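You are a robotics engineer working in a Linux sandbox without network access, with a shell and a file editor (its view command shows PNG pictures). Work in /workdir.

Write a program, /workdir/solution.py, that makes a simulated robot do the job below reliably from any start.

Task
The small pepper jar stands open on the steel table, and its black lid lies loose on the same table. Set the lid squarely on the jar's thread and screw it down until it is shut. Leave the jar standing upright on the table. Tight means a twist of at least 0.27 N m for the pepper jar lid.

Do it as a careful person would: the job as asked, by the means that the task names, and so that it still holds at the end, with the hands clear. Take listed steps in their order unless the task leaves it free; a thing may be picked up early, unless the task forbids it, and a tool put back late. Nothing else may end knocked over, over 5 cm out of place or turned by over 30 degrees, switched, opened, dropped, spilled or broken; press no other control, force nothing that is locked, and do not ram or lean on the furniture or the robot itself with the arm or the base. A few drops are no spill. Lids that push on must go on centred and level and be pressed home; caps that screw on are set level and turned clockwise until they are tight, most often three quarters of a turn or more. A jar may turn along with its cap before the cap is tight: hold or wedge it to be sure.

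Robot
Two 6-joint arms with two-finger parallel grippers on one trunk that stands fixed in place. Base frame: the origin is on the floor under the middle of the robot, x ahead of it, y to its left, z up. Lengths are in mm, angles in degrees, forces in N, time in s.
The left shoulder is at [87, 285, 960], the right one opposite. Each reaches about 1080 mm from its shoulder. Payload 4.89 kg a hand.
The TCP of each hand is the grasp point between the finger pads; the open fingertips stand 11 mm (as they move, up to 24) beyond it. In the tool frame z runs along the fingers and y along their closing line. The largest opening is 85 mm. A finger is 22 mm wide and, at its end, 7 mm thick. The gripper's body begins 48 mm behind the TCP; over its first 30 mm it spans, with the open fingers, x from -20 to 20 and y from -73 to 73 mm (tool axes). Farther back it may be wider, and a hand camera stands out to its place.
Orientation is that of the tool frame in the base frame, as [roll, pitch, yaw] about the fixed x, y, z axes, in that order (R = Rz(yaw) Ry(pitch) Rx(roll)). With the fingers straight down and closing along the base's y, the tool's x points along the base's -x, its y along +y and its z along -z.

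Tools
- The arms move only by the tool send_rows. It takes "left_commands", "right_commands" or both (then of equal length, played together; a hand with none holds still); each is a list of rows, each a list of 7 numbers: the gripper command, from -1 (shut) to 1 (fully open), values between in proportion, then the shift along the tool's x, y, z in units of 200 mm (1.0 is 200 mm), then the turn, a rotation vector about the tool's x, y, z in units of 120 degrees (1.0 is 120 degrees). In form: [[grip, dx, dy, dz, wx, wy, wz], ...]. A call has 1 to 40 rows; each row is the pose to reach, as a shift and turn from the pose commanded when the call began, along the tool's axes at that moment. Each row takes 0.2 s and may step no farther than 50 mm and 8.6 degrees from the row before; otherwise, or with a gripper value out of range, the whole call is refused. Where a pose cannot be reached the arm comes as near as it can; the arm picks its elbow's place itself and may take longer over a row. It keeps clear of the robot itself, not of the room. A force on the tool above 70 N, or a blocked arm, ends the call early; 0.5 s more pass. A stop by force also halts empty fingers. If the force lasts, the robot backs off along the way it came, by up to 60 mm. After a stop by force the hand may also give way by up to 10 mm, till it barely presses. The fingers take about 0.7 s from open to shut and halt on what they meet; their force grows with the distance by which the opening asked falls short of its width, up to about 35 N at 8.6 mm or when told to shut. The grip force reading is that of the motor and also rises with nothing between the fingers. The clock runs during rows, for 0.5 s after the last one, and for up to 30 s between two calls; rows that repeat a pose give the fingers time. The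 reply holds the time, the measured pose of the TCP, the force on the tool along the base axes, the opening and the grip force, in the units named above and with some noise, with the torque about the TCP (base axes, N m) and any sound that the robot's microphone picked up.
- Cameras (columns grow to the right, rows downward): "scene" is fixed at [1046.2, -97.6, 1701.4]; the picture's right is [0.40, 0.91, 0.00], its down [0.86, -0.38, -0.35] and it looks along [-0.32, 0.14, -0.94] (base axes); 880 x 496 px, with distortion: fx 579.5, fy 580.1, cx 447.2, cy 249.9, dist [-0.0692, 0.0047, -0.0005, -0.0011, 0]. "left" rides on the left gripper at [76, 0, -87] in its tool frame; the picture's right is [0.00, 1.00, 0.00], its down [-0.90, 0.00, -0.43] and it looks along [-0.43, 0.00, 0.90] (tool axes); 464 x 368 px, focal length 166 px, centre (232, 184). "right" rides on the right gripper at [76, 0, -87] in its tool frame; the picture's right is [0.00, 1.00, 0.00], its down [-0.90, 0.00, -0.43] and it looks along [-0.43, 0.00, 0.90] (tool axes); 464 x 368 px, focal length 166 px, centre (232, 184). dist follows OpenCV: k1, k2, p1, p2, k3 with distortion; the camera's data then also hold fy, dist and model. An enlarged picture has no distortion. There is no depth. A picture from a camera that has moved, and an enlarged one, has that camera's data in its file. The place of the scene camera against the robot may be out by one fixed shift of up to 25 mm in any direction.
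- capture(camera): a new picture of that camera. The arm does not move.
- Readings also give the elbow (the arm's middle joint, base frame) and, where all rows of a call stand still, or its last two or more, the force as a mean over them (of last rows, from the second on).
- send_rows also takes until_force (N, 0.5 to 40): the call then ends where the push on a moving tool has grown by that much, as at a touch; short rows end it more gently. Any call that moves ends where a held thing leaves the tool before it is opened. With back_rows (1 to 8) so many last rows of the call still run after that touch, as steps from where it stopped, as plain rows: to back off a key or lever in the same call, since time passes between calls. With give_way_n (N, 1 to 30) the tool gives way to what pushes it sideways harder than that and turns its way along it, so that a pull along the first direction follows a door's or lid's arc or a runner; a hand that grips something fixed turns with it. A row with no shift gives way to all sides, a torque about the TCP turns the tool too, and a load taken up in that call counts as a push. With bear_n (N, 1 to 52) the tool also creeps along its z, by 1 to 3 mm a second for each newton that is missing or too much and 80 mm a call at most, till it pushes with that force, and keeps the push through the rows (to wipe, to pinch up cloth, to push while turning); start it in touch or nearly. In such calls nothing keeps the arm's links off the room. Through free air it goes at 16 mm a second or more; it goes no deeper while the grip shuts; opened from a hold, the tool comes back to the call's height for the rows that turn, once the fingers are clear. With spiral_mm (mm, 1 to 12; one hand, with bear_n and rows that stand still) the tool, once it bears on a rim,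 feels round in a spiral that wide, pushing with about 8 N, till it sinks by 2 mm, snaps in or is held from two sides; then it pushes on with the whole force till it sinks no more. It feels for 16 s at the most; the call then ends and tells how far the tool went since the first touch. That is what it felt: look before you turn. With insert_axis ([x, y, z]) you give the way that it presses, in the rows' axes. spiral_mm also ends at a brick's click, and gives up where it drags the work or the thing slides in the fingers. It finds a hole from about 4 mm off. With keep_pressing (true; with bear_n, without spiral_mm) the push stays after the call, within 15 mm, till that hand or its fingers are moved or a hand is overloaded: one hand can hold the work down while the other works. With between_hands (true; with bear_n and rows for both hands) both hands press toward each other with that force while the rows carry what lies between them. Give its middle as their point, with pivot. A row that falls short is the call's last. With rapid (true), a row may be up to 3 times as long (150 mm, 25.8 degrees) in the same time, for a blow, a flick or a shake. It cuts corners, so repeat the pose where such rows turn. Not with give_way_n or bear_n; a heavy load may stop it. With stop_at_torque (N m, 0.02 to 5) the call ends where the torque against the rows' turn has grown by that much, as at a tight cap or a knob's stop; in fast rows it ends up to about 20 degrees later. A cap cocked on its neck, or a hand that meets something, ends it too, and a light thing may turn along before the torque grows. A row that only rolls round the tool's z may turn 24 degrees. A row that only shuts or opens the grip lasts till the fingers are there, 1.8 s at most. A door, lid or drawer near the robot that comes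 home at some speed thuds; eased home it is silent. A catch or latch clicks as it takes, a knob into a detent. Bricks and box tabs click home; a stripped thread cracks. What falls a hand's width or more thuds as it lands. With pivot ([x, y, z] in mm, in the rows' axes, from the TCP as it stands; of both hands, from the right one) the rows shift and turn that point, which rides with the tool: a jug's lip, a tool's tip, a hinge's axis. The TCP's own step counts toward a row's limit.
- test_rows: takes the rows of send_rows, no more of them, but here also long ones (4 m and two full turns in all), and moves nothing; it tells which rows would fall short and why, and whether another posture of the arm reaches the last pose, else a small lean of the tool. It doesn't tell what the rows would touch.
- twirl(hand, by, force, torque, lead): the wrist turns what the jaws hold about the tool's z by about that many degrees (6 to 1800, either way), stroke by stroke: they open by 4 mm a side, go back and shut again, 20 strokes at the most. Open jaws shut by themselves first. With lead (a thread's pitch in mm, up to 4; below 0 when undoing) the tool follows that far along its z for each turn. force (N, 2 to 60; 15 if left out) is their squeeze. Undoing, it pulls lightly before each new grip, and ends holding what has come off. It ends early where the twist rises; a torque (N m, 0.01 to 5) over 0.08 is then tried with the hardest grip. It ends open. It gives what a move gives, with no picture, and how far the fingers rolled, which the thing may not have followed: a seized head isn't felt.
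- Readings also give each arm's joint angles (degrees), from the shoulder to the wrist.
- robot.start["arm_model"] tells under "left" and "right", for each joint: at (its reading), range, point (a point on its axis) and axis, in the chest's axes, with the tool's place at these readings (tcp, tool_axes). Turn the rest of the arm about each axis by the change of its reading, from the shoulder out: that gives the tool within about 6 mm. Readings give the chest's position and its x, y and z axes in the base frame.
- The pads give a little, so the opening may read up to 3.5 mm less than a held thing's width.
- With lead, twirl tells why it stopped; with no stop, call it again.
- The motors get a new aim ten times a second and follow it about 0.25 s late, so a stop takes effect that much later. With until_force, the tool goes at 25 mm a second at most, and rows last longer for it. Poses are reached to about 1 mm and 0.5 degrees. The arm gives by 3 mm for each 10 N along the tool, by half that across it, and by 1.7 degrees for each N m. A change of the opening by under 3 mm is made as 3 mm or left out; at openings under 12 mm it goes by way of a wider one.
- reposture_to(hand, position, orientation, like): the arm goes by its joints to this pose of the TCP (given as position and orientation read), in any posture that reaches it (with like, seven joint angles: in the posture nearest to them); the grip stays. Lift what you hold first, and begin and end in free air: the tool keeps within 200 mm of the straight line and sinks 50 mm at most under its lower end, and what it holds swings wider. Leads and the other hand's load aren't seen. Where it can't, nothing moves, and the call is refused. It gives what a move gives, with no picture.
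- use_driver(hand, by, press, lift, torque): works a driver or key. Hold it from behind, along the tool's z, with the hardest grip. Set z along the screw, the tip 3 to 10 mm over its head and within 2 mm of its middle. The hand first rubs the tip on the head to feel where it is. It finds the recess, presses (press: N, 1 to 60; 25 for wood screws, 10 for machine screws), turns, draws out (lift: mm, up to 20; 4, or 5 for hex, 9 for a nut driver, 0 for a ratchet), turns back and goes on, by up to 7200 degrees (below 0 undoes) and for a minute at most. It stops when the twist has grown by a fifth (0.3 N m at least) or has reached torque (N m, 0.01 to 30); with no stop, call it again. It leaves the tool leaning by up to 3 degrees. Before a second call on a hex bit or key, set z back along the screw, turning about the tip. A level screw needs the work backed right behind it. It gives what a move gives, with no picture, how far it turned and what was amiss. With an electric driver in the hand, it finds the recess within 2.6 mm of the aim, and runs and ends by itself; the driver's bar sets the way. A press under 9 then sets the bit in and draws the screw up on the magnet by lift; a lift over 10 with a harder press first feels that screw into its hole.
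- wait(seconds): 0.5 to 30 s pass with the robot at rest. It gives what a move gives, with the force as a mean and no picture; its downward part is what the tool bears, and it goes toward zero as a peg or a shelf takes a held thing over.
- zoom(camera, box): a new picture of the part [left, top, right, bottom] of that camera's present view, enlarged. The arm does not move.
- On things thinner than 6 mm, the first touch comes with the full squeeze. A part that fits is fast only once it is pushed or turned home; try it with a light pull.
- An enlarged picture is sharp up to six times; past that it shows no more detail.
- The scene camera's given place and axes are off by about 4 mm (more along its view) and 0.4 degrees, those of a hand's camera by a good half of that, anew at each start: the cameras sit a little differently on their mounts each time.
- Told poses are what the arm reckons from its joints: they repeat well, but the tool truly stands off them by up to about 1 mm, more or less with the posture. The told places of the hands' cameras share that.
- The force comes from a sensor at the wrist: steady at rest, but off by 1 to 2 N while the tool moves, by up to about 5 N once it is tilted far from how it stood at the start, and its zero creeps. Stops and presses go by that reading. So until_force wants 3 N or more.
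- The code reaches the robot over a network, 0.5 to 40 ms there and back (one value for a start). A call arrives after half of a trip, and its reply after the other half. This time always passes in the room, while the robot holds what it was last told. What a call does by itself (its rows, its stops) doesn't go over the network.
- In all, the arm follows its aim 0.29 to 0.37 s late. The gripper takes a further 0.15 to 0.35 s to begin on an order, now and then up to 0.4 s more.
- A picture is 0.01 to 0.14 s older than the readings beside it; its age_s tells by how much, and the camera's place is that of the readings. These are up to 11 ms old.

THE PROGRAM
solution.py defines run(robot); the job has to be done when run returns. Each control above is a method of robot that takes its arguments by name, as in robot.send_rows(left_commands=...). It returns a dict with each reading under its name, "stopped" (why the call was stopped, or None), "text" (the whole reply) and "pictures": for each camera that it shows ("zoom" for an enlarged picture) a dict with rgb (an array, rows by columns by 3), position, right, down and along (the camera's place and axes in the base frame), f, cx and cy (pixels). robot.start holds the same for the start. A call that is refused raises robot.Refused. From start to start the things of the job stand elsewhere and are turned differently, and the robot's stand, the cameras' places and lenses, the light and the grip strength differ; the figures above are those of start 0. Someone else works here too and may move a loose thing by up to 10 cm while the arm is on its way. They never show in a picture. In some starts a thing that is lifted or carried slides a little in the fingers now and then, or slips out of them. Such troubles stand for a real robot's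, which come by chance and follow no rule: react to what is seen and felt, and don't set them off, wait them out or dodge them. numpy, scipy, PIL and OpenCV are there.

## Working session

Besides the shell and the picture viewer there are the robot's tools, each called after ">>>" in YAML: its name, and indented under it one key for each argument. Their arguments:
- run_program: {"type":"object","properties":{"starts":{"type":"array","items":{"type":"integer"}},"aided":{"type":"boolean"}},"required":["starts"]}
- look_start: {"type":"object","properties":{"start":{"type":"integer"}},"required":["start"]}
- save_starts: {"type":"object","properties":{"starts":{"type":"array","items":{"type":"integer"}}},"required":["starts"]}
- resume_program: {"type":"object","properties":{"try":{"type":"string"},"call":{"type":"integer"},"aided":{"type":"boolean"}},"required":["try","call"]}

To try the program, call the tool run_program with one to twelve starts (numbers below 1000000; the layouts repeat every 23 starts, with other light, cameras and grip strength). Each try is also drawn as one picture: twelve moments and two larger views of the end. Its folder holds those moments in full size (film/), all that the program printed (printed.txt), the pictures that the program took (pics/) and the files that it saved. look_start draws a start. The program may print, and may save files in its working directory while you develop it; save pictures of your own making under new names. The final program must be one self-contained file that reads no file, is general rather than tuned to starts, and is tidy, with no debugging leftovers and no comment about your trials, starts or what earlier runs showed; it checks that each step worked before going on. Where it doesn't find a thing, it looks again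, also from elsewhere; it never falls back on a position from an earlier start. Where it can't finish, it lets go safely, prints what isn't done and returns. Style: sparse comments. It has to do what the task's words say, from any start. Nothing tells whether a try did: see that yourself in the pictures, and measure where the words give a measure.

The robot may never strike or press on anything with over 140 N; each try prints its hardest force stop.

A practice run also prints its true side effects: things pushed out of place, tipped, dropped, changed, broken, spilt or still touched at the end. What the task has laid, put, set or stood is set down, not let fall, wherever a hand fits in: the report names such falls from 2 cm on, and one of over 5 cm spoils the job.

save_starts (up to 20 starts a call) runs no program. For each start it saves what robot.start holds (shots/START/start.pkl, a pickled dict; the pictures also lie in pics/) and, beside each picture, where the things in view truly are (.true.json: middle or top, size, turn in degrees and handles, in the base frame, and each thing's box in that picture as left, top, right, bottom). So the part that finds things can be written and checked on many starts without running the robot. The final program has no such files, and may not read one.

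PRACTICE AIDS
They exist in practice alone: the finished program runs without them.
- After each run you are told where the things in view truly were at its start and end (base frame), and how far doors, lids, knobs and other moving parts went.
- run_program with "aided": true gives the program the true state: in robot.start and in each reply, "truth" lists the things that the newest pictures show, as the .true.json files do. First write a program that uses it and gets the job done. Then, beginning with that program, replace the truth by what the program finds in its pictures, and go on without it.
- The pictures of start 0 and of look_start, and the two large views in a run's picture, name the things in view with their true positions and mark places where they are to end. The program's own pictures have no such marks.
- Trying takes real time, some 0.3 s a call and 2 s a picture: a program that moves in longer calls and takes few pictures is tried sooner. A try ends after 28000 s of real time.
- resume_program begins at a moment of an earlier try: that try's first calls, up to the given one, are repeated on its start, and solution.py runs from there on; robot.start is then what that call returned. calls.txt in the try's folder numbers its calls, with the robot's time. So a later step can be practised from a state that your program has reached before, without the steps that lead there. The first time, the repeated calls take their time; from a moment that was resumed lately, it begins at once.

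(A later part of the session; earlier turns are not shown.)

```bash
    def obstacles(self, hand=None, jar=True, lid=True):
        parts = [np.zeros((0, 4))] + [bottle_spheres(b) for b in self.bottles]
        if hand is not None:
            parts.append(self.other(hand).spheres())
        if jar and self.jar is not None:
            parts.append(jar_spheres(self.jar))
        if lid and self.lid is not None and not self.lid_held:
            parts.append(lid_spheres(self.lid))
        return np.vstack(parts)

    def margin(self, points):
        return np.min([offset - points @ normal for normal, offset in self.edges], axis=0)

    def travel(self, hand, p, R):
        """Go to a pose through free air by the first route with room to spare."""
        here, goal = (hand.p, hand.R), (p, R)
        obstacles = self.obstacles(hand)
        wanted = min(25.0, *(hand.clearance([pose], obstacles, bend=0) - 2 for pose in (here, goal)))
        top = max(here[0][2], p[2])
        routes = [[goal]]
        for z in (top, top + 70, top + 160):
            routes.append([(flat(here[0]) + z * UP, here[1]), (flat(p) + z * UP, R), goal])
        for z in (top + 70, max(top, 1120.0)):
            home = np.array([520.0, 190.0 * hand.sign, z])
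            routes += [[(home, R), goal], [(here[0] - 70 * here[1][:, 2], here[1]), (home, R), goal]]
        best, best_room = None, 0.0
        for route in routes:
            room = hand.clearance(path([here] + route)[1:], obstacles, bend=6)
            if room > best_room:
                best, best_room = route, room
            if best_room >= max(wanted, 1.0):
                break
        if best is None:
            raise Trouble(f"the {hand.side} hand has no clear way")
        if best is not routes[0] or best_room < 20: dbg(self, 'route', hand.side, [r is best for r in routes].index(True), best_room, p)  #DBG
        for pose in best:
            if norm(pose[0] - hand.p) > 1 or pose is goal:
                hand.move(*pose)
            if norm(hand.p - pose[0]) > 12:
                raise Trouble(f"the {hand.side} hand was stopped on its way")

    def reposture(self, hand, flipped):
        """High up and near the body, turn the wrist over: flipped for level holds with the camera on top."""
        if hand.flipped == flipped:
            return
        p = np.array([520.0, 190.0 * hand.sign, 1170.0])
        axes = {True: tool_axes(0, HOLD_LEAN, 180), False: tool_axes(0, 35)}
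        self.travel(hand, p, axes[not flipped])
        like = np.insert(hand.kin.solve(p, axes[flipped], flipped)[0], 2, 0.0)
        angles = Rotation.from_matrix(axes[flipped]).as_euler("xyz", degrees=True)
        hand.call("reposture_to", hand=hand.side, position=p.tolist(), orientation=angles.tolist(), like=like.tolist())
        if hand.flipped != flipped:
            raise Trouble(f"the {hand.side} wrist did not turn over")

    # -------- finding things

    def lookout(self, hand, index):
        (x, y, z), heading = self.LOOKOUTS[index]
        if abs(hand.roll) > 100:
            hand.spin_to(0)
        self.travel(hand, np.array([x, y * hand.sign, z], float), tool_axes(heading * hand.sign, 35))

    def survey(self):
        """Find whatever is not in a hand, from more and more places if need be."""
        hands = [h for h in (self.holder, self.capper) if not h.flipped]
        views = []
        for left, right in ((0, 0), (1, 2), (2, 1), (3, 3)):
            order = hands if left < 2 else hands[::-1]
            for hand in order:
                self.lookout(hand, left if hand.sign > 0 else right)
            views += [hand.panorama() for hand in hands]
            for k, v in enumerate(views[-len(hands):]): keep(self, 'survey', v)  #DBG
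            if left > 0 and self.find_things(views):
                return
        raise Trouble("the lid was not found" if self.jar is not None else "the jar was not found")

    def find_things(self, views):
        feet = grid((500, -500), (1350, 850), 5.0)
        if self.edges:
            feet = feet[self.margin(feet) > 0]
        hidden = np.vstack([np.zeros((0, 4))] + [h.spheres() for h in (self.holder, self.capper) if h.flipped])
        if not self.jar_held:
            scores = match(views, JAR, feet, 1.3, hidden)
            dbg(self, 'survey jar', feet[scores.argmax()], scores.max(), truth(self, 'pepper jar'))  #DBG
            self.jar = feet[scores.argmax()] if scores.max() > 0.38 else None
            if self.jar is None:
                return False
        pepper = beads(self.jar + 5 * UP, self.jar + 58 * UP, 27)
        scores = match(views, LID, feet, 1.3, np.vstack([hidden, pepper]))
        scores[np.linalg.norm(feet - self.jar, axis=1) < 40] = 0
        dbg(self, 'survey lid', feet[scores.argmax()], scores.max(), 'next', scores[np.linalg.norm(feet - feet[scores.argmax()], axis=1) > 40].max(), truth(self, 'pepper jar lid'))  #DBG
        self.lid = feet[scores.argmax()] if scores.max() > 0.5 else None
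        if self.lid is None:
            return False
        if not self.edges:
            edges = [table_edge(views, [self.jar, self.lid], outward) for outward in (180, 90 * self.capper.sign)]
            dbg(self, 'edges', [(round(e[1]), round(e[2], 2)) for e in edges])  #DBG
            if edges[0][2] < 0.5 or edges[1][2] < 0.3:
                return False
            self.edges = [edge[:2] for edge in edges]
            self.find_bottles(views, feet[self.margin(feet) > 30])
        return True

    def find_bottles(self, views, feet):
        scores = match(views, BOTTLE, feet, 1.5)
        for thing in (self.jar, self.lid):
            scores[np.linalg.norm(feet - thing, axis=1) < 75] = 0
        while scores.max() > 0.25:
            self.bottles.append(feet[scores.argmax()])
            dbg(self, 'bottle', self.bottles[-1], scores.max())  #DBG
            scores[np.linalg.norm(feet - self.bottles[-1], axis=1) < 110] = 0
        dbg(self, 'no bottle', feet[scores.argmax()], scores.max())  #DBG

    def search_near(self, hand, shape, guess, least):
        """One wide picture from where the hand is, for a thing that has left its place."""
        view = hand.look(guess, 1e4)
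        keep(self, 'wide', view, guess=guess)  #DBG
        feet = grid(guess - 150, guess + 150, 2.5)
        hidden = [hand.gripper(hand.p, hand.R), self.other(hand).spheres()]
        if shape is LID:
            hidden.append(jar_spheres(self.jar))
        scores = match([view], shape, feet, 1.5, np.vstack(hidden)) * (self.margin(feet) > 5)
        dbg(self, 'search near', feet[scores.argmax()], scores.max())  #DBG
        return feet[scores.argmax()] if scores.max() > least else None

    def see_jar(self, hand):
        view = hand.look(self.jar + 62 * UP, 150)
        foot, score = locate(view, JAR, self.jar, 16)
        fine, _, share = fit(view, np.vstack([JAR[:22], RING[::3]]), foot, np.eye(3)[:2])
        keep(self, 'jar', view, guess=self.jar, found=fine)  #DBG
        dbg(self, 'see jar', fine, score, share, truth(self, 'pepper jar'))  #DBG
        return fine if score > 0.4 and share > 0.4 else None

    def see_lid(self, hand):
        view = hand.look(self.lid + 8 * UP, 85)
        foot, score = locate(view, LID_CLOSE[::2], self.lid, 16)
        fine, _, share = fit(view, LID_CLOSE, foot, np.eye(3))
        keep(self, 'lid', view, guess=self.lid, found=fine)  #DBG
        dbg(self, 'see lid', fine, score, share, truth(self, 'pepper jar lid'))  #DBG
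        return on_table(fine) if score > 0.3 and share > 0.4 and abs(fine[2] - TABLE_Z) < 7 else None

    # -------- the jar

    def spots(self, near, jar):
        """Places well inside the table where the capping hand can work upright, the nearest first."""
        spots = grid((550, -300), (1000, 300), 20.0)
        spots = np.vstack([near, spots[np.argsort(np.linalg.norm(spots - near, axis=1))]])
        spots = spots[self.margin(spots) > (60 if jar else 45)]
        for spot in spots:
            pose = spot + (JAR_HEIGHT + 45 if jar else 80) * UP, tool_axes(bearing(spot - self.capper.kin.base), 0)
            crowded = any(norm(spot - bottle) < 220 for bottle in self.bottles)
            if not crowded and self.capper.clearance([pose], [], False, bend=28) > 0:
                yield spot

    def plan_hold(self, hand):
        """A heading to take the jar with, and the way to carry it to where both hands can work on it."""
        loose = self.obstacles(jar=False)
        tall = self.obstacles(jar=False, lid=False)
        radial = bearing(self.jar - hand.kin.base)
        options = []
        for heading in radial + hand.sign * np.arange(-25, 66, 5):
            approach = path([hold_pose(self.jar, heading, *step) for step in ((170, 70), (105, 0), (0, 0))], 40)
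            room = hand.clearance(approach, tall, True, bend=9)
            if room > 4 and hand.clearance(approach, loose, True, bend=9) > 0:
                stretched = hand.clearance(approach[-1:], [], True, bend=20) < 0
                options.append((min(room, 60) - 15 * stretched - 0.2 * abs(heading - radial), heading))
        for _, heading in sorted(options, reverse=True)[:6]:
            for spot in self.spots(self.jar, True):
                if spot[1] * self.holder.sign < -20 or norm(spot - self.lid) < 170:
                    continue
                last = bearing(spot - hand.kin.base) + 20 * hand.sign
                side = cross(UP, unit(spot - self.jar + [1e-6, 0, 0]))
                for detour in (0, 70, -70):
                    legs = [(self.jar, heading), ((self.jar + spot) / 2 + detour * side, (heading + last) / 2),
                            (spot, last)]
                    track = np.vstack([beads(a[0], b[0], 27) for a, b in zip(legs, legs[1:])])
                    if self.margin(legs[1][0]) < min(40, self.margin(self.jar)):
                        continue
                    if separation(track, loose) < min(15, separation(track[:1], loose) - 1):
                        continue
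                    poses = path([hold_pose(*leg) for leg in legs], 40)
                    if hand.clearance(poses, tall, True, bend=9) > min(30, hand.clearance(poses[:1], tall, True, 9) - 3):
                        return legs
        return None

    def take_jar(self, hand, heading):
        """Close in on the jar, looking at each step; False if it is not where it was."""
        for back, up in ((170, 70), (105, 0), (55, 0), (0, 0)):
            if up:
                self.travel(hand, *hold_pose(self.jar, heading, back, up))
            else:
                hand.move(*hold_pose(self.jar, heading, back, up), step=18)
            seen = self.see_jar(hand)
            if seen is None or norm(seen - self.jar) > (14 if up else 7):
                hand.move(*hold_pose(self.jar, heading, 170, 70 * (back > 100)), step=18)
                self.jar = seen if seen is not None else self.search_near(hand, JAR, self.jar, 0.45)
                return False
            self.jar = seen
        return self.grip_jar(hand, heading)

    def grip_jar(self, hand, heading):
        hand.settle(*hold_pose(self.jar, heading))
        hand.jaws(0)
        self.jar_held = hand.holds(JAR_WIDTH)
        dbg(self, 'grip jar', hand.read('finger_gap'), hand.read('grasp_force'), hand.read('ft_force'), truth(self, 'pepper jar'))  #DBG
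        if not self.jar_held:
            self.leave_jar(hand)
        return self.jar_held

    def leave_jar(self, hand):
        hand.jaws(85)
        self.jar_held = False
        hand.move(hand.p - 110 * unit(flat(hand.R[:, 2])), step=15)

    def carry_jar(self, hand, legs):
        """Carry the jar just above the table, set it down, and let it stand before gripping it anew."""
        hand.move(*hold_pose(self.jar, legs[0][1], up=6), step=3)
        for foot, heading in legs[1:]:
            if hand.move(*hold_pose(foot, heading, up=6), step=12) or not hand.holds(JAR_WIDTH):
                break
        heading = bearing(hand.R[:, 2])
        self.jar = on_table(hand.p + 5 * unit(flat(hand.R[:, 2])))
        dbg(self, 'carried', hand.p, hand.read('finger_gap'), truth(self, 'pepper jar'))  #DBG
        if hand.holds(JAR_WIDTH):
            hand.move(*hold_pose(self.jar, heading, up=-4), step=1.5, until_force=3.5)
        dbg(self, 'down', hand.p, truth(self, 'pepper jar'))  #DBG
        hand.jaws(72)
        self.jar_held = False
        seen = self.see_jar(hand)
        if seen is None or norm(seen - legs[-1][0]) > 10 or hand is not self.holder:
            self.leave_jar(hand)
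            self.jar = self.jar if seen is None else seen
            return False
        self.jar = seen
        return self.grip_jar(hand, heading)

    def secure_jar(self):
        for _ in range(8):
            if self.jar is None:
                self.reposture(self.holder, False)
                self.reposture(self.capper, False)
                self.survey()
            for hand in (self.holder, self.capper):
                legs = self.plan_hold(hand)
                if legs:
                    break
            else:
                raise Trouble("the jar cannot be reached safely")
            dbg(self, 'plan', hand.side, [(l[0][:2].round().tolist(), round(l[1])) for l in legs])  #DBG
            self.reposture(self.other(hand), False)
            self.lookout(self.other(hand), 0)
            self.reposture(hand, True)
            if self.take_jar(hand, legs[0][1]) and self.carry_jar(hand, legs):
                return
        raise Trouble("the jar could not be held")

    def find_neck(self):
        """Look down on the neck ring at two rolls, which tells the jar's axis and the camera's own offset."""
        hand = self.capper
        hand.jaws(62)
        if abs(hand.roll) > 100:
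            hand.spin_to(0)
        R = tool_axes(bearing(self.jar - hand.kin.base), 0)
        self.travel(hand, self.jar + (JAR_HEIGHT + 90) * UP, R)
        hand.move(self.jar + (JAR_HEIGHT + 40) * UP, R, 12)
        sights = []
        for roll in (-80, 90):
            hand.spin_to(roll)
            view = hand.look(self.jar + RING_HEIGHT * UP, 70)
            foot, score = locate(view, RING[::2], self.jar, 9)
            foot, _, share = fit(view, RING, foot, np.eye(3), reach=1.2)
            keep(self, 'neck', view, guess=self.jar, found=foot)  #DBG
            dbg(self, 'neck', foot, score, share, truth(self, 'pepper jar'))  #DBG
            if score < 0.25 or share < 0.3:
                return
            sights.append((foot, hand.R))
        A = np.vstack([np.hstack([np.eye(2), -R[:2, :2]]) for _, R in sights])
        x = np.linalg.solve(A, np.concatenate([foot[:2] for foot, _ in sights]))
        sunk = np.mean([foot[2] for foot, _ in sights]) - TABLE_Z
        if norm(x[2:]) < 7 and abs(sunk) < 7:
            self.jar = on_table(x)
            hand.bias = hand.bias + [*x[2:], sunk]
        dbg(self, 'axis', self.jar, 'bias', hand.bias)  #DBG

    # -------- the lid

    def plan_pinch(self):
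        """The most upright way to take the lid where it lies: (heading, lean)."""
        hand = self.capper
        obstacles = self.obstacles(hand, lid=False)
        radial = bearing(self.lid - hand.kin.base)
        for wanted, bend in ((25, 22), (15, 12), (4, 8)):
            for lean in (0, 10, 17, 24, 31, 37):
                for change in sorted(range(-90, 91, 15), key=abs):
                    poses = [pinch_pose(self.lid, radial + change, lean, up) for up in (0, 50, 130)]
                    if hand.clearance(poses, obstacles, bend=bend) > wanted:
                        return radial + change, lean
        raise Trouble("the lid cannot be reached safely")

    def pinch_lid(self, heading, lean):
        """Come down on the lid, looking at each step; False if it is not where it was."""
        hand = self.capper
        for up in (130, 45):
            if up > 100:
                self.travel(hand, *pinch_pose(self.lid, heading, lean, up))
            else:
                hand.move(*pinch_pose(self.lid, heading, lean, up), step=20)
            seen = self.see_lid(hand)
            if seen is None or norm(seen - self.lid) > 14:
                hand.move(*pinch_pose(self.lid, heading, lean, 130))
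                self.lid = seen if seen is not None else self.search_near(hand, LID, self.lid, 0.55)
                return False
            self.lid = seen
        hand.move(*pinch_pose(self.lid, heading, lean, 22), step=12)
        hand.move(*pinch_pose(self.lid, heading, lean), step=4, until_force=5)
        if hand.p[2] < pinch_pose(self.lid, heading, lean, 4)[0][2]:
            hand.jaws(0)
            self.lid_held = hand.holds(LID_WIDTH)
        dbg(self, 'pinch', heading, lean, hand.p, hand.read('finger_gap'), hand.read('grasp_force'), truth(self, 'pepper jar lid'))  #DBG
        if not self.lid_held:
            self.leave_lid()
        return self.lid_held

    def leave_lid(self):
        self.capper.jaws(66)
        self.lid_held = False
        self.capper.move(self.capper.p + 60 * UP, step=15)

    def put_lid(self, spot, heading, lean):
        hand = self.capper
        hand.move(*pinch_pose(spot, heading, lean, 8), step=15)
        self.lid = spot + flat(hand.p - pinch_pose(spot, heading, lean)[0])
        if hand.holds(LID_WIDTH):
            hand.move(*pinch_pose(self.lid, heading, lean, -4), step=1.5, until_force=4)
        dbg(self, 'put lid', hand.p, hand.read('finger_gap'), truth(self, 'pepper jar lid'))  #DBG
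        self.leave_lid()

    def bring_lid_nearer(self, heading, lean):
        hand = self.capper
        obstacles = self.obstacles(hand, lid=False)
        for spot in self.spots(self.lid, False):
            radial = bearing(spot - hand.kin.base)
            if hand.clearance([pinch_pose(spot, radial, 0, up) for up in (0, 50, 130)], obstacles, bend=26) < 35:
                continue
            poses = path([pinch_pose(foot, heading, lean, 8) for foot in (self.lid, spot)])
            if hand.clearance(poses, obstacles, bend=6) > min(20, hand.clearance(poses[:1], obstacles, bend=6) - 2):
                hand.move(*poses[0], step=4)
                return self.put_lid(spot, heading, lean)
        raise Trouble("there is no free place to take the lid from above")

    def fetch_lid(self):
        hand = self.capper
        for _ in range(8):
            if self.lid is None:
                self.survey()
            hand.jaws(66)
            heading, lean = self.plan_pinch()
            if self.pinch_lid(heading, lean):
                if lean == 0:
                    return
                self.bring_lid_nearer(heading, lean)
        raise Trouble("the lid could not be picked up")

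    def lid_in_hand(self):
        """Foot and axis of the held lid along the tool's axes, or None if it is not there."""
        hand = self.capper
        if not hand.holds(LID_WIDTH):
            return None
        p, R = hand.p, hand.R
        view = hand.look(p + 15 * R[:, 2], 70)
        steps = np.arange(-8, 8.1, 1.0)
        feet = np.array([p + R @ [x, 0, PINCH + 2 + z] for x in steps for z in steps])
        scores = match([view], LID_CLOSE, feet, 3.5, axis=-R[:, 2])
        foot, axis, share = fit(view, LID_CLOSE, feet[scores.argmax()], R.T, [R[:, 0]], -R[:, 2])
        keep(self, 'inhand', view, found=foot, axis=axis)  #DBG
        dbg(self, 'in hand', R.T @ (foot - p), R.T @ axis, scores.max(), share, 'world', foot, truth(self, 'pepper jar lid'))  #DBG
        return (R.T @ (foot - p), R.T @ axis) if share > 0.3 else None

    def seat_lid(self):
        hand = self.capper
        self.lid_in_hand()  #DBG
        R = hand.R
        R = tool_axes(bearing(-R[:, 0]), 0)
        hover = JAR_HEIGHT + PINCH + 14
        hand.move(flat(hand.p) + (TABLE_Z + hover) * UP, R, 20)
        self.lid_in_hand()  #DBG
        hand.move(self.jar + hover * UP, R, 20)
        held = self.lid_in_hand()
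        if held is None:
            raise Trouble("lost")
        keep(self, 'hover', self.holder.look(self.jar + 112 * UP, 75))  #DBG
        above = self.jar - R @ held[0]
        hand.settle(above + (JAR_HEIGHT + 5) * UP, R)
        dbg(self, 'above', hand.p - above, truth(self, 'pepper jar lid'))  #DBG
        hand.move(hand.p - (JAR_HEIGHT + 5 - SEATED + 4) * UP, step=1.5, until_force=4)
        dbg(self, 'touch', hand.p - above, truth(self, 'pepper jar lid'))  #DBG
        if (hand.p - above)[2] > SEATED + 3.5:
            stopped = hand.rest(4, bear_n=7, spiral_mm=4)
            dbg(self, 'SPIRAL', hand.p - above, stopped, truth(self, 'pepper jar lid'))  #DBG
        hand.jaws(58)
        self.lid_held = False
        return True

    def screw(self):
        hand = self.capper
        R = tool_axes(bearing(-hand.R[:, 0]), 0)
        hand.settle(self.jar + (SEATED + PINCH) * UP, R)
        for roll in (-80, -165):  #DBG
            hand.spin_to(roll)  #DBG
            keep(self, 'seated', self.holder.look(self.jar + 105 * UP, 60))  #DBG
        hand.spin_to(-165)
        hand.settle(self.jar + (SEATED + PINCH) * UP, tool_axes(bearing(-hand.R[:, 0]), 0))
        zero = hand.read("torque")[2]
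        hand.jaws(0)
        start = hand.roll
        twist = 0
        while twist < TWIST_AIM and hand.roll < 165:
            done = hand.roll - start
            angle = 70 if done < 150 else 20 if twist < 0.1 else 4
            stopped = hand.spin(angle, 9 if done < 150 else 3, angle / 90, stop_at_torque=0.25)
            twist = hand.read("torque")[2] - zero
            dbg(self, 'screw', hand.roll - start, twist, hand.read('ft_force'), hand.p[2], self.holder.read('torque')[2], self.holder.read('finger_gap'), str(stopped)[:30], truth(self, 'pepper jar lid'), truth(self, 'pepper jar'))  #DBG
        hand.jaws(62)
        keep(self, 'shut', self.holder.look(self.jar + 105 * UP, 60))  #DBG
        hand.move(hand.p + 70 * UP, step=15)
        keep(self, 'shut', self.holder.look(self.jar + 105 * UP, 60))  #DBG
        self.tight = twist >= TWIST_AIM

    def work(self):
        self.survey()
        self.secure_jar()
        self.find_neck()
        self.fetch_lid()
        self.seat_lid()
        self.screw()
        self.leave_jar(self.holder)


def run(robot):
    job = Job(robot)
    try:
        job.work()
    except (Trouble, robot.Refused) as trouble:
        print(f"Not done: {trouble}.")
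EOF
python3 dev/build.py dbg
```

```text
(no output)
```

>>> run_program:
  starts: [4]
  aided: true

```text
start 4: the program ran to its end; ended at 5 s after 6 calls; force stops 0; side effects: none; picture: runs/010_start4/film.png
truly, at the start (base frame, mm): pepper jar middle [887.0, 137.0, 777.0], turned -126.0 degrees; rice wine bottle middle [832.0, 417.0, 870.0], turned 0.0 degrees; pepper jar lid middle [950.0, -120.0, 728.0], turned 0.0 degrees
truly, at the end (base frame, mm): pepper jar middle [887.0, 137.0, 777.0], turned -126.0 degrees
Not done: the left hand has no clear way.
```

```bash
cd /workdir && wc -l dev/main.py && sed -n 1,420p dev/main.py
```

```text
954 dev/main.py
"""Screw the black lid onto the pepper jar: one hand holds the jar from the side, the other caps it."""
import cv2
import numpy as np
from scipy.ndimage import maximum_filter1d
from scipy.optimize import least_squares
from scipy.spatial.transform import Rotation

UP = np.array([0.0, 0.0, 1.0])
TABLE_Z = 720.0

# Sizes in mm; heights are counted from a thing's foot.
JAR_WIDTH, JAR_HEIGHT, RING_HEIGHT = 51.0, 113.0, 95.0
LID_WIDTH, LID_HEIGHT = 44.0, 15.0
SEATED, SHUT = 105.0, 102.0
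HOLD_HEIGHT, HOLD_LEAN = 56.0, 86.0
FINGERTIP = 21.5
PINCH = FINGERTIP + 2.0

TWIST_NEEDED, TWIST_AIM = 0.27, 0.43


class Trouble(Exception):
    pass


# ---------------------------------------------------------------- geometry

def norm(v):
    return float(np.linalg.norm(v))


def unit(v):
    return np.asarray(v, float) / norm(v)


def cross(a, b):
    return np.array([a[1] * b[2] - a[2] * b[1], a[2] * b[0] - a[0] * b[2], a[0] * b[1] - a[1] * b[0]])


def flat(v):
    return np.array([v[0], v[1], 0.0])


def on_table(v):
    return flat(v) + TABLE_Z * UP


def turn(axis, degrees):
    return cv2.Rodrigues(unit(axis) * np.radians(degrees))[0]


def rotvec(R):
    return Rotation.from_matrix(R).as_rotvec(degrees=True)


def angle_about(axis, a, b):
    return np.degrees(np.arctan2(axis @ cross(a, b), a @ b - (a @ axis) * (b @ axis)))


def bearing(v):
    return np.degrees(np.arctan2(v[1], v[0]))


def tilt(axis):
    return np.degrees(np.arccos(np.clip(axis[2], -1, 1)))


def tool_axes(heading, lean, roll=0.0):
    """Fingers leaning from straight down toward a heading; at roll 0 the camera trails them."""
    return turn(UP, heading) @ turn([0, 1, 0], 180.0 - lean) @ turn(UP, roll)


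def between(a, b, step, swing):
    """Poses evenly spaced from a (left out) to b."""
    (p0, R0), (p1, R1) = a, b
    w = np.radians(rotvec(R0.T @ R1))
    count = int(max(norm(p1 - p0) / step, np.degrees(norm(w)) / swing)) + 1
    return [(p0 + (p1 - p0) * k / count, R0 @ cv2.Rodrigues(w * k / count)[0]) for k in range(1, count + 1)]


def beads(a, b, radius):
    """Spheres (x, y, z, radius) that fill a rod."""
    count = int(norm(b - a) / (0.7 * radius)) + 2
    return np.column_stack([np.linspace(a, b, count), np.full(count, radius)])


def separation(spheres, others):
    if not len(spheres) or not len(others):
        return np.inf
    distance = np.linalg.norm(spheres[:, None, :3] - others[None, :, :3], axis=2)
    return float((distance - spheres[:, None, 3] - others[None, :, 3]).min())


def grid(low, high, step):
    x, y = np.meshgrid(np.arange(low[0], high[0] + 1e-6, step), np.arange(low[1], high[1] + 1e-6, step))
    return np.stack([x, y, np.full_like(x, TABLE_Z)], -1).reshape(-1, 3)


def jar_spheres(foot):
    return beads(foot + 20 * UP, foot + 92 * UP, 28)


def lid_spheres(foot):
    rim = [foot + turn(UP, a) @ [15, 0, 7] for a in range(0, 360, 45)]
    return np.array([[*p, 9] for p in rim + [foot + 7 * UP]])


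def bottle_spheres(foot):
    return np.vstack([beads(foot + 20 * UP, foot + 200 * UP, 63), beads(foot + 230 * UP, foot + 255 * UP, 54),
                      beads(foot + 290 * UP, foot + 320 * UP, 34)])


class Kinematics:
    """Closed-form kinematics of one arm, set up from the robot's own model."""

    JOINTS = [0, 1, 3, 4, 5, 6]

    def __init__(self, start, side):
        model, chest = start["arm_model"][side], np.array(start["chest position"])
        self.q0 = np.array(model["at"])[self.JOINTS]
        self.limits = np.array(model["range"])[self.JOINTS]
        self.axes = np.array([unit(model["axis"][j]) for j in self.JOINTS])
        self.R0 = Rotation.from_matrix(np.array(model["tool_axes"]).T).as_matrix()
        points, n = np.array(model["point"])[self.JOINTS] + chest, self.axes[1]
        self.base = points[0]
        self.link = (points[5] - points[4]) @ self.axes[4]
        wrist = points[4] + self.link * self.axes[4]
        self.tool_length = norm(model["tcp"] + chest - wrist)
        self.offset = (wrist - self.base) @ n
        self.upper, self.fore = [v - n * (v @ n) for v in (points[2] - points[1], points[3] - points[2])]
        self.wrist_sense = np.sign(self.axes[4] @ cross(n, self.R0[:, 2]) * self.q0[4])
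        self.roll_sense = np.sign(self.axes[5] @ self.R0[:, 2])

    def solve(self, p, R, flipped):
        """Joint angles and link spheres for a tool pose with the elbow up, or None out of reach."""
        z = R[:, 2]
        wrist = p - self.tool_length * z
        out = flat(wrist - self.base)
        if norm(out) < 2 * abs(self.offset):
            return None
        u = turn(UP, -np.degrees(np.arcsin(self.offset / norm(out)))) @ unit(out)
        n = cross(UP, u)
        if norm(cross(n, z)) < 0.3:
            return None
        a5 = unit(cross(n, z)) * self.wrist_sense * (-1 if flipped else 1)
        knuckle = wrist - self.link * a5
        x, h = (knuckle - self.base) @ u, knuckle[2] - self.base[2]
        span, l1, l2 = np.hypot(x, h), norm(self.upper), norm(self.fore)
        if span >= l1 + l2:
            return None
        rise = np.arctan2(h, x) + np.arccos(np.clip((span ** 2 + l1 ** 2 - l2 ** 2) / (2 * span * l1), -1, 1))
        upper = l1 * (u * np.cos(rise) + UP * np.sin(rise))
        fore = x * u + h * UP - upper
        pairs = [(self.axes[1], n), (self.upper, upper), (self.fore, fore), (self.axes[4], a5),
                 (self.R0[:, 2], z), (self.R0[:, 0], R[:, 0])]
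        q, M = self.q0.copy(), np.eye(3)
        for j, (was, now) in enumerate(pairs):
            change = angle_about(self.axes[j], was, M.T @ now)
            q[j] += change
            M = M @ turn(self.axes[j], change)
        middle = self.limits.mean(1)
        q = middle + (q - middle + 180) % 360 - 180
        inward, elbow = n * np.sign(self.offset), self.base + upper
        links = [beads(self.base + 138 * inward, elbow + 138 * inward, 62), beads(elbow, elbow + fore, 48),
                 beads(elbow + fore - 25 * inward, knuckle, 46), beads(knuckle - 25 * np.sign(self.link) * a5, wrist, 44),
                 beads(wrist - 25 * z, p - 90 * z, 40)]
        return q, np.vstack(links)


# ---------------------------------------------------------------- vision

class View:
    """One undistorted picture with its camera."""

    def __init__(self, picture):
        self.origin = np.array(picture["position"], float)
        self.axes = np.array([picture[k] for k in ("right", "down", "along")], float)
        self.f = float(picture["f"])
        self.centre = np.array([picture["cx"], picture["cy"]], float) - 0.5
        self.rgb = picture["rgb"]  #DBG
        self.shade = np.log(picture["rgb"].astype(np.float32).mean(2) + 12)
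        self.slopes = {}

    def project(self, points):
        local = (points - self.origin) @ self.axes.T
        return local[..., :2] / np.maximum(local[..., 2:], 1.0) * self.f + self.centre, local[..., 2]

    def scale(self, point):
        return self.f / max(float(self.project(point)[1]), 1.0)

    def slope(self, blur, floor=0.08):
        """Brightness gradient, softly normalised so that all edges above the floor count alike."""
        if blur not in self.slopes:
            smooth = cv2.GaussianBlur(self.shade, (0, 0), blur)
            g = np.dstack([cv2.Sobel(smooth, cv2.CV_32F, dx, 1 - dx) for dx in (1, 0)]) * (blur * 2.5 / 8)
            self.slopes[blur] = g / np.sqrt((g ** 2).sum(2, keepdims=True) + floor ** 2)
        return self.slopes[blur]

    def covered(self, spheres):
        mask = np.zeros(self.shade.shape, np.uint8)
        circle = np.array([[np.cos(a), np.sin(a)] for a in np.linspace(0, 2 * np.pi, 12, endpoint=False)])
        for *centre, radius in spheres:
            ray = centre - self.origin
            if ray @ self.axes[2] > radius:
                across = unit(cross(ray, self.axes[0]))
                rim = self.project(centre + radius * circle @ [across, unit(cross(ray, across))])[0]
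                cv2.fillConvexPoly(mask, np.clip(rim, -5000, 5000).astype(np.int32), 1)
        return mask > 0


def sample(image, uv):
    points = uv.reshape(-1, 2).astype(np.float32)
    padded = np.resize(points, (-(-len(points) // 1024), 1024, 2))
    values = cv2.remap(image, padded, None, cv2.INTER_LINEAR, borderValue=(np.nan,) * 4)
    return values.reshape(-1, *image.shape[2:])[:len(points)].reshape(*uv.shape[:-1], *image.shape[2:])


def stitch(left, right):
    a, b = left["rgb"].astype(np.float32), right["rgb"].astype(np.float32)
    seam_a, seam_b = a[:, -1].mean(1), b[:, 0].mean(1)
    usable = (seam_a < 235) & (seam_b < 235)
    gain = np.median((seam_a[usable] + 1) / (seam_b[usable] + 1)) if usable.any() else 1.0
    return dict(left, rgb=np.minimum(np.hstack([a, b * gain]), 250 * min(gain, 1)))


# An outline has one row per sample: radius, height, bearing from the camera's side, flank (+-1, or 0 on
# a circle), sense of travel, half thickness of a rounded edge, and whether the inside must be the darker.

def arc(radius, height, start, end, count, tube=0.0, dark=1):
    return [(radius, height, np.radians(a), 0, np.sign(end - start), tube, dark)
            for a in np.linspace(start, end, count)]


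def flanks(radius, low, high, count, dark=1):
    return [(radius, h, 0, side, 1, 0, dark) for side in (1, -1) for h in np.linspace(low, high, count)]


def ring(count):
    last = 360 - 360 / count
    return arc(19.6, RING_HEIGHT, 0, last, count, 1.6) + arc(19.6, RING_HEIGHT, last, 0, count, 1.6)


JAR = np.array(flanks(22.2, 14, 56, 8) + arc(22.2, 60.5, 110, 250, 6) + ring(10))
RING = np.array(ring(60))
LID = np.array(arc(22, 14.5, 95, 265, 14) + flanks(22, 3, 12, 3) + arc(22, 0, -70, 70, 5))
LID_CLOSE = np.array(arc(21, 14, 80, 280, 44, 1, 0) + arc(21.5, 14.7, -70, 70, 20, 0, 0) + arc(22, 0, -75, 75, 30, 0, 0))
BOTTLE = np.array(flanks(58, 30, 165, 12, 0) + arc(52, 3, -70, 70, 8, 0, 0))


def outline(view, shape, foot, axis=UP, least=0.0):
    """Pixels on the outline of a round thing at foot, and their normals toward the outside."""
    radius, height, angle, flank, sense, tube, _ = shape.T
    toward = view.origin - foot
    toward = toward - (toward @ axis)[..., None] * axis
    distance = np.linalg.norm(toward, axis=-1, keepdims=True) + 1e-6
    e = (toward / distance)[..., None, :]
    t = np.cross(axis, e)
    angle = angle + flank * np.arccos(np.minimum(radius / distance, 1))
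    cos, sin = np.cos(angle)[..., None], np.sin(angle)[..., None]
    points = foot[..., None, :] + radius[:, None] * (cos * e + sin * t) + height[:, None] * axis
    tangent = np.where(flank[:, None] == 0, cos * t - sin * e, flank[:, None] * axis) * sense[:, None]
    uv, depth = view.project(points)
    step = view.project(points + 0.5 * tangent)[0] - uv
    normal = np.stack([-step[..., 1], step[..., 0]], -1) / (np.linalg.norm(step, axis=-1, keepdims=True) + 1e-9)
    width = np.where(tube > 0, np.maximum(tube * view.f / np.maximum(depth, 1), least), 0)
    return uv + normal * width[..., None], normal


def match(views, shape, feet, blur, hidden=(), axis=UP):
    """How well the visible edges follow the outline at each foot: 0 for not at all, 1 for fully."""
    total, seen = np.zeros(len(feet)), np.zeros(len(feet))
    for view in views:
        slope = np.where(view.covered(hidden)[..., None], np.float32(np.nan), view.slope(blur))
        for part in np.array_split(np.arange(len(feet)), 1 + len(feet) // 2000):
            uv, normal = outline(view, shape, feet[part], axis, 1.2 * blur)
            g = sample(slope, uv)
            across = (g * normal).sum(-1)
            agree = np.where(shape[:, 6] > 0, across, 2 * across ** 2 - (g ** 2).sum(-1))
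            total[part] += np.nansum(agree, -1)
            seen[part] += np.isfinite(agree).sum(-1)
    return total / np.maximum(seen, 0.7 * len(shape) * len(views))


def fit(view, shape, foot, shifts, tilts=(), axis=UP, reach=2.0):
    """Pull the outline onto the nearest edges. Gives the foot, the axis and the share of samples that fit."""
    smooth = cv2.GaussianBlur(view.shade, (0, 0), 1.2)
    scale = view.scale(foot + shape[:, 1].mean() * axis)
    shifts, tilts = np.reshape(shifts, (-1, 3)), np.reshape(tilts, (-1, 3))

    def pose(x):
        return foot + x[:len(shifts)] @ shifts, unit(axis + x[len(shifts):] @ tilts / 22)

    def misses(x):
        return ((outline(view, shape, *pose(x))[0] - target) * normal).sum(1)

    x = np.zeros(len(shifts) + len(tilts))
    for span in (reach, reach / 2, 0.6, 0.5):
        pixels = max(span * scale, 2.0)
        uv, normal = outline(view, shape, *pose(x))
        offsets = np.arange(-pixels - 0.5, pixels + 0.51, 0.25)
        profile = np.nan_to_num(np.gradient(sample(smooth, uv[:, None] + offsets[:, None] * normal[:, None]), axis=1))
        profile = np.where(shape[:, 6:] > 0, profile, np.abs(profile)) * 12
        best = (profile * np.exp(-0.5 * (offsets / pixels) ** 2)).argmax(1)
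        weight = np.clip(profile[np.arange(len(best)), best] / 0.15, 0, 1)
        target = uv + offsets[best, None] * normal
        x = least_squares(lambda x: np.append(weight * misses(x), 0.02 * x), x, loss="cauchy", f_scale=pixels / 4).x
    return *pose(x), float(np.mean((np.abs(misses(x)) < max(0.25 * scale, 1.0)) & (weight > 0.3)))


def locate(view, shape, guess, radius, lift=0.0):
    """Best place of an upright thing within radius of a guess, and its score."""
    scale = view.scale(guess + shape[:, 1].mean() * UP)
    blur = round(max(1.3, 0.7 * scale), 1)
    feet = grid(guess - radius, guess + radius, 1.3 * blur / scale) + (guess[2] - TABLE_Z) * UP
    scores = match([view], shape, feet, blur)
    return feet[scores.argmax()], float(scores.max())


def table_edge(views, things, outward):
    """The long straight edge beyond the things in about this direction: (normal, offset, score)."""
    middle, best = np.mean(things, 0), (None, None, 0.0)
    for heading in np.arange(outward - 15, outward + 15.1, 0.5):
        n = turn(UP, heading)[:, 0]
        t = cross(UP, n)
        depths = max((p - middle) @ n for p in things) + np.arange(10, 600, 2.0)
        points = middle + depths[:, None, None] * n + np.linspace(-220, 220, 45)[:, None] * t
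        score = 0
        for view in views:
            uv = view.project(points)[0]
            step = view.project(points + t)[0] - uv
            g = np.nan_to_num(sample(view.slope(1.3), uv))
            along = (g * step).sum(-1) / (np.linalg.norm(step, axis=-1) + 1e-9)
            score = score + maximum_filter1d(((g ** 2).sum(-1) - 2 * along ** 2).mean(1), 5) / len(views)
        if score.max() > best[2]:
            best = n, middle @ n + depths[score.argmax()], float(score.max())
    return best


# ---------------------------------------------------------------- one arm

class Hand:
    def __init__(self, robot, state, side):
        self.robot, self.state, self.side = robot, state, side
        self.sign = 1 if side == "left" else -1
        self.kin = Kinematics(robot.start, side)
        self.opening = 85.0
        self.bias = np.zeros(3)
        picture = robot.start["pictures"][side]
        self.lens = picture["f"], np.array([picture["cx"], picture["cy"]]), np.array(picture["rgb"].shape[1::-1])
        self.mount = self.R.T @ (picture["position"] - self.p)
        self.gaze = np.array([picture[k] for k in ("right", "down", "along")]) @ self.R

    def read(self, name):
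        return np.array(self.state[f"{self.side}_{name}"], float)

    @property
    def p(self):
        return self.read("position")

    @property
    def R(self):
        return Rotation.from_euler("xyz", self.read("orientation"), degrees=True).as_matrix()

    @property
    def q(self):
        return self.read("joint angles")[Kinematics.JOINTS]

    @property
    def flipped(self):
        return self.q[4] < 0

    @property
    def roll(self):
        """The last joint, counted clockwise as seen along the fingers."""
        return self.q[5] * self.kin.roll_sense

    def holds(self, width):
        return abs(self.read("finger_gap") - width + 1) < 3.5

    def call(self, name, **arguments):
        reply = getattr(self.robot, name)(**arguments)
        self.state.update(reply)
        return reply

    def send(self, steps, **options):
        """Play (shift, turn) steps given in mm and degrees along the tool's axes; gives why it stopped."""
        grip = self.opening / 42.5 - 1
        rows = [[float(v) for v in (grip, *(shift / 200), *(w / 120))] for shift, w in steps]
        stopped = self.call("send_rows", **{self.side + "_commands": rows}, **options)["stopped"]
        if stopped and not options: dbg(self, 'STOP', self.side, stopped, self.p)  #DBG
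        return stopped

    def move(self, p, R=None, step=30.0, **options):
        R = self.R if R is None else R
        while True:
            p0, R0 = self.p, self.R
            poses = between((p0, R0), (p, R), step, 7.0)
            part = poses[:38 if norm(rotvec(R0.T @ R)) < 150 else 18]
            steps = [(R0.T @ (q - p0), rotvec(R0.T @ Q)) for q, Q in part]
            stopped = self.send(steps + steps[-1:] * 2, **options)
            if stopped or len(part) == len(poses) or norm(self.p - part[-1][0]) > 10:
                return stopped

    def settle(self, p, R):
        for _ in range(4):
            if norm(self.p - p) < 0.6 and norm(rotvec(self.R.T @ R)) < 0.6:
                break
            self.move(p, R, 10.0)

    def spin(self, angle, step=18.0, sink=0.0, **options):
        count = int(np.ceil(abs(angle) / step)) or 1
        steps = [(sink * UP * k / count, angle * UP * k / count) for k in range(1, count + 1)]
        return self.send(steps + steps[-1:] * 2, **options)

    def spin_to(self, roll):
        for _ in range(3):
            if abs(roll - self.roll) > 3:
                self.spin(np.clip(roll - self.roll, -170, 170))

    def rest(self, rows=3, **options):
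```

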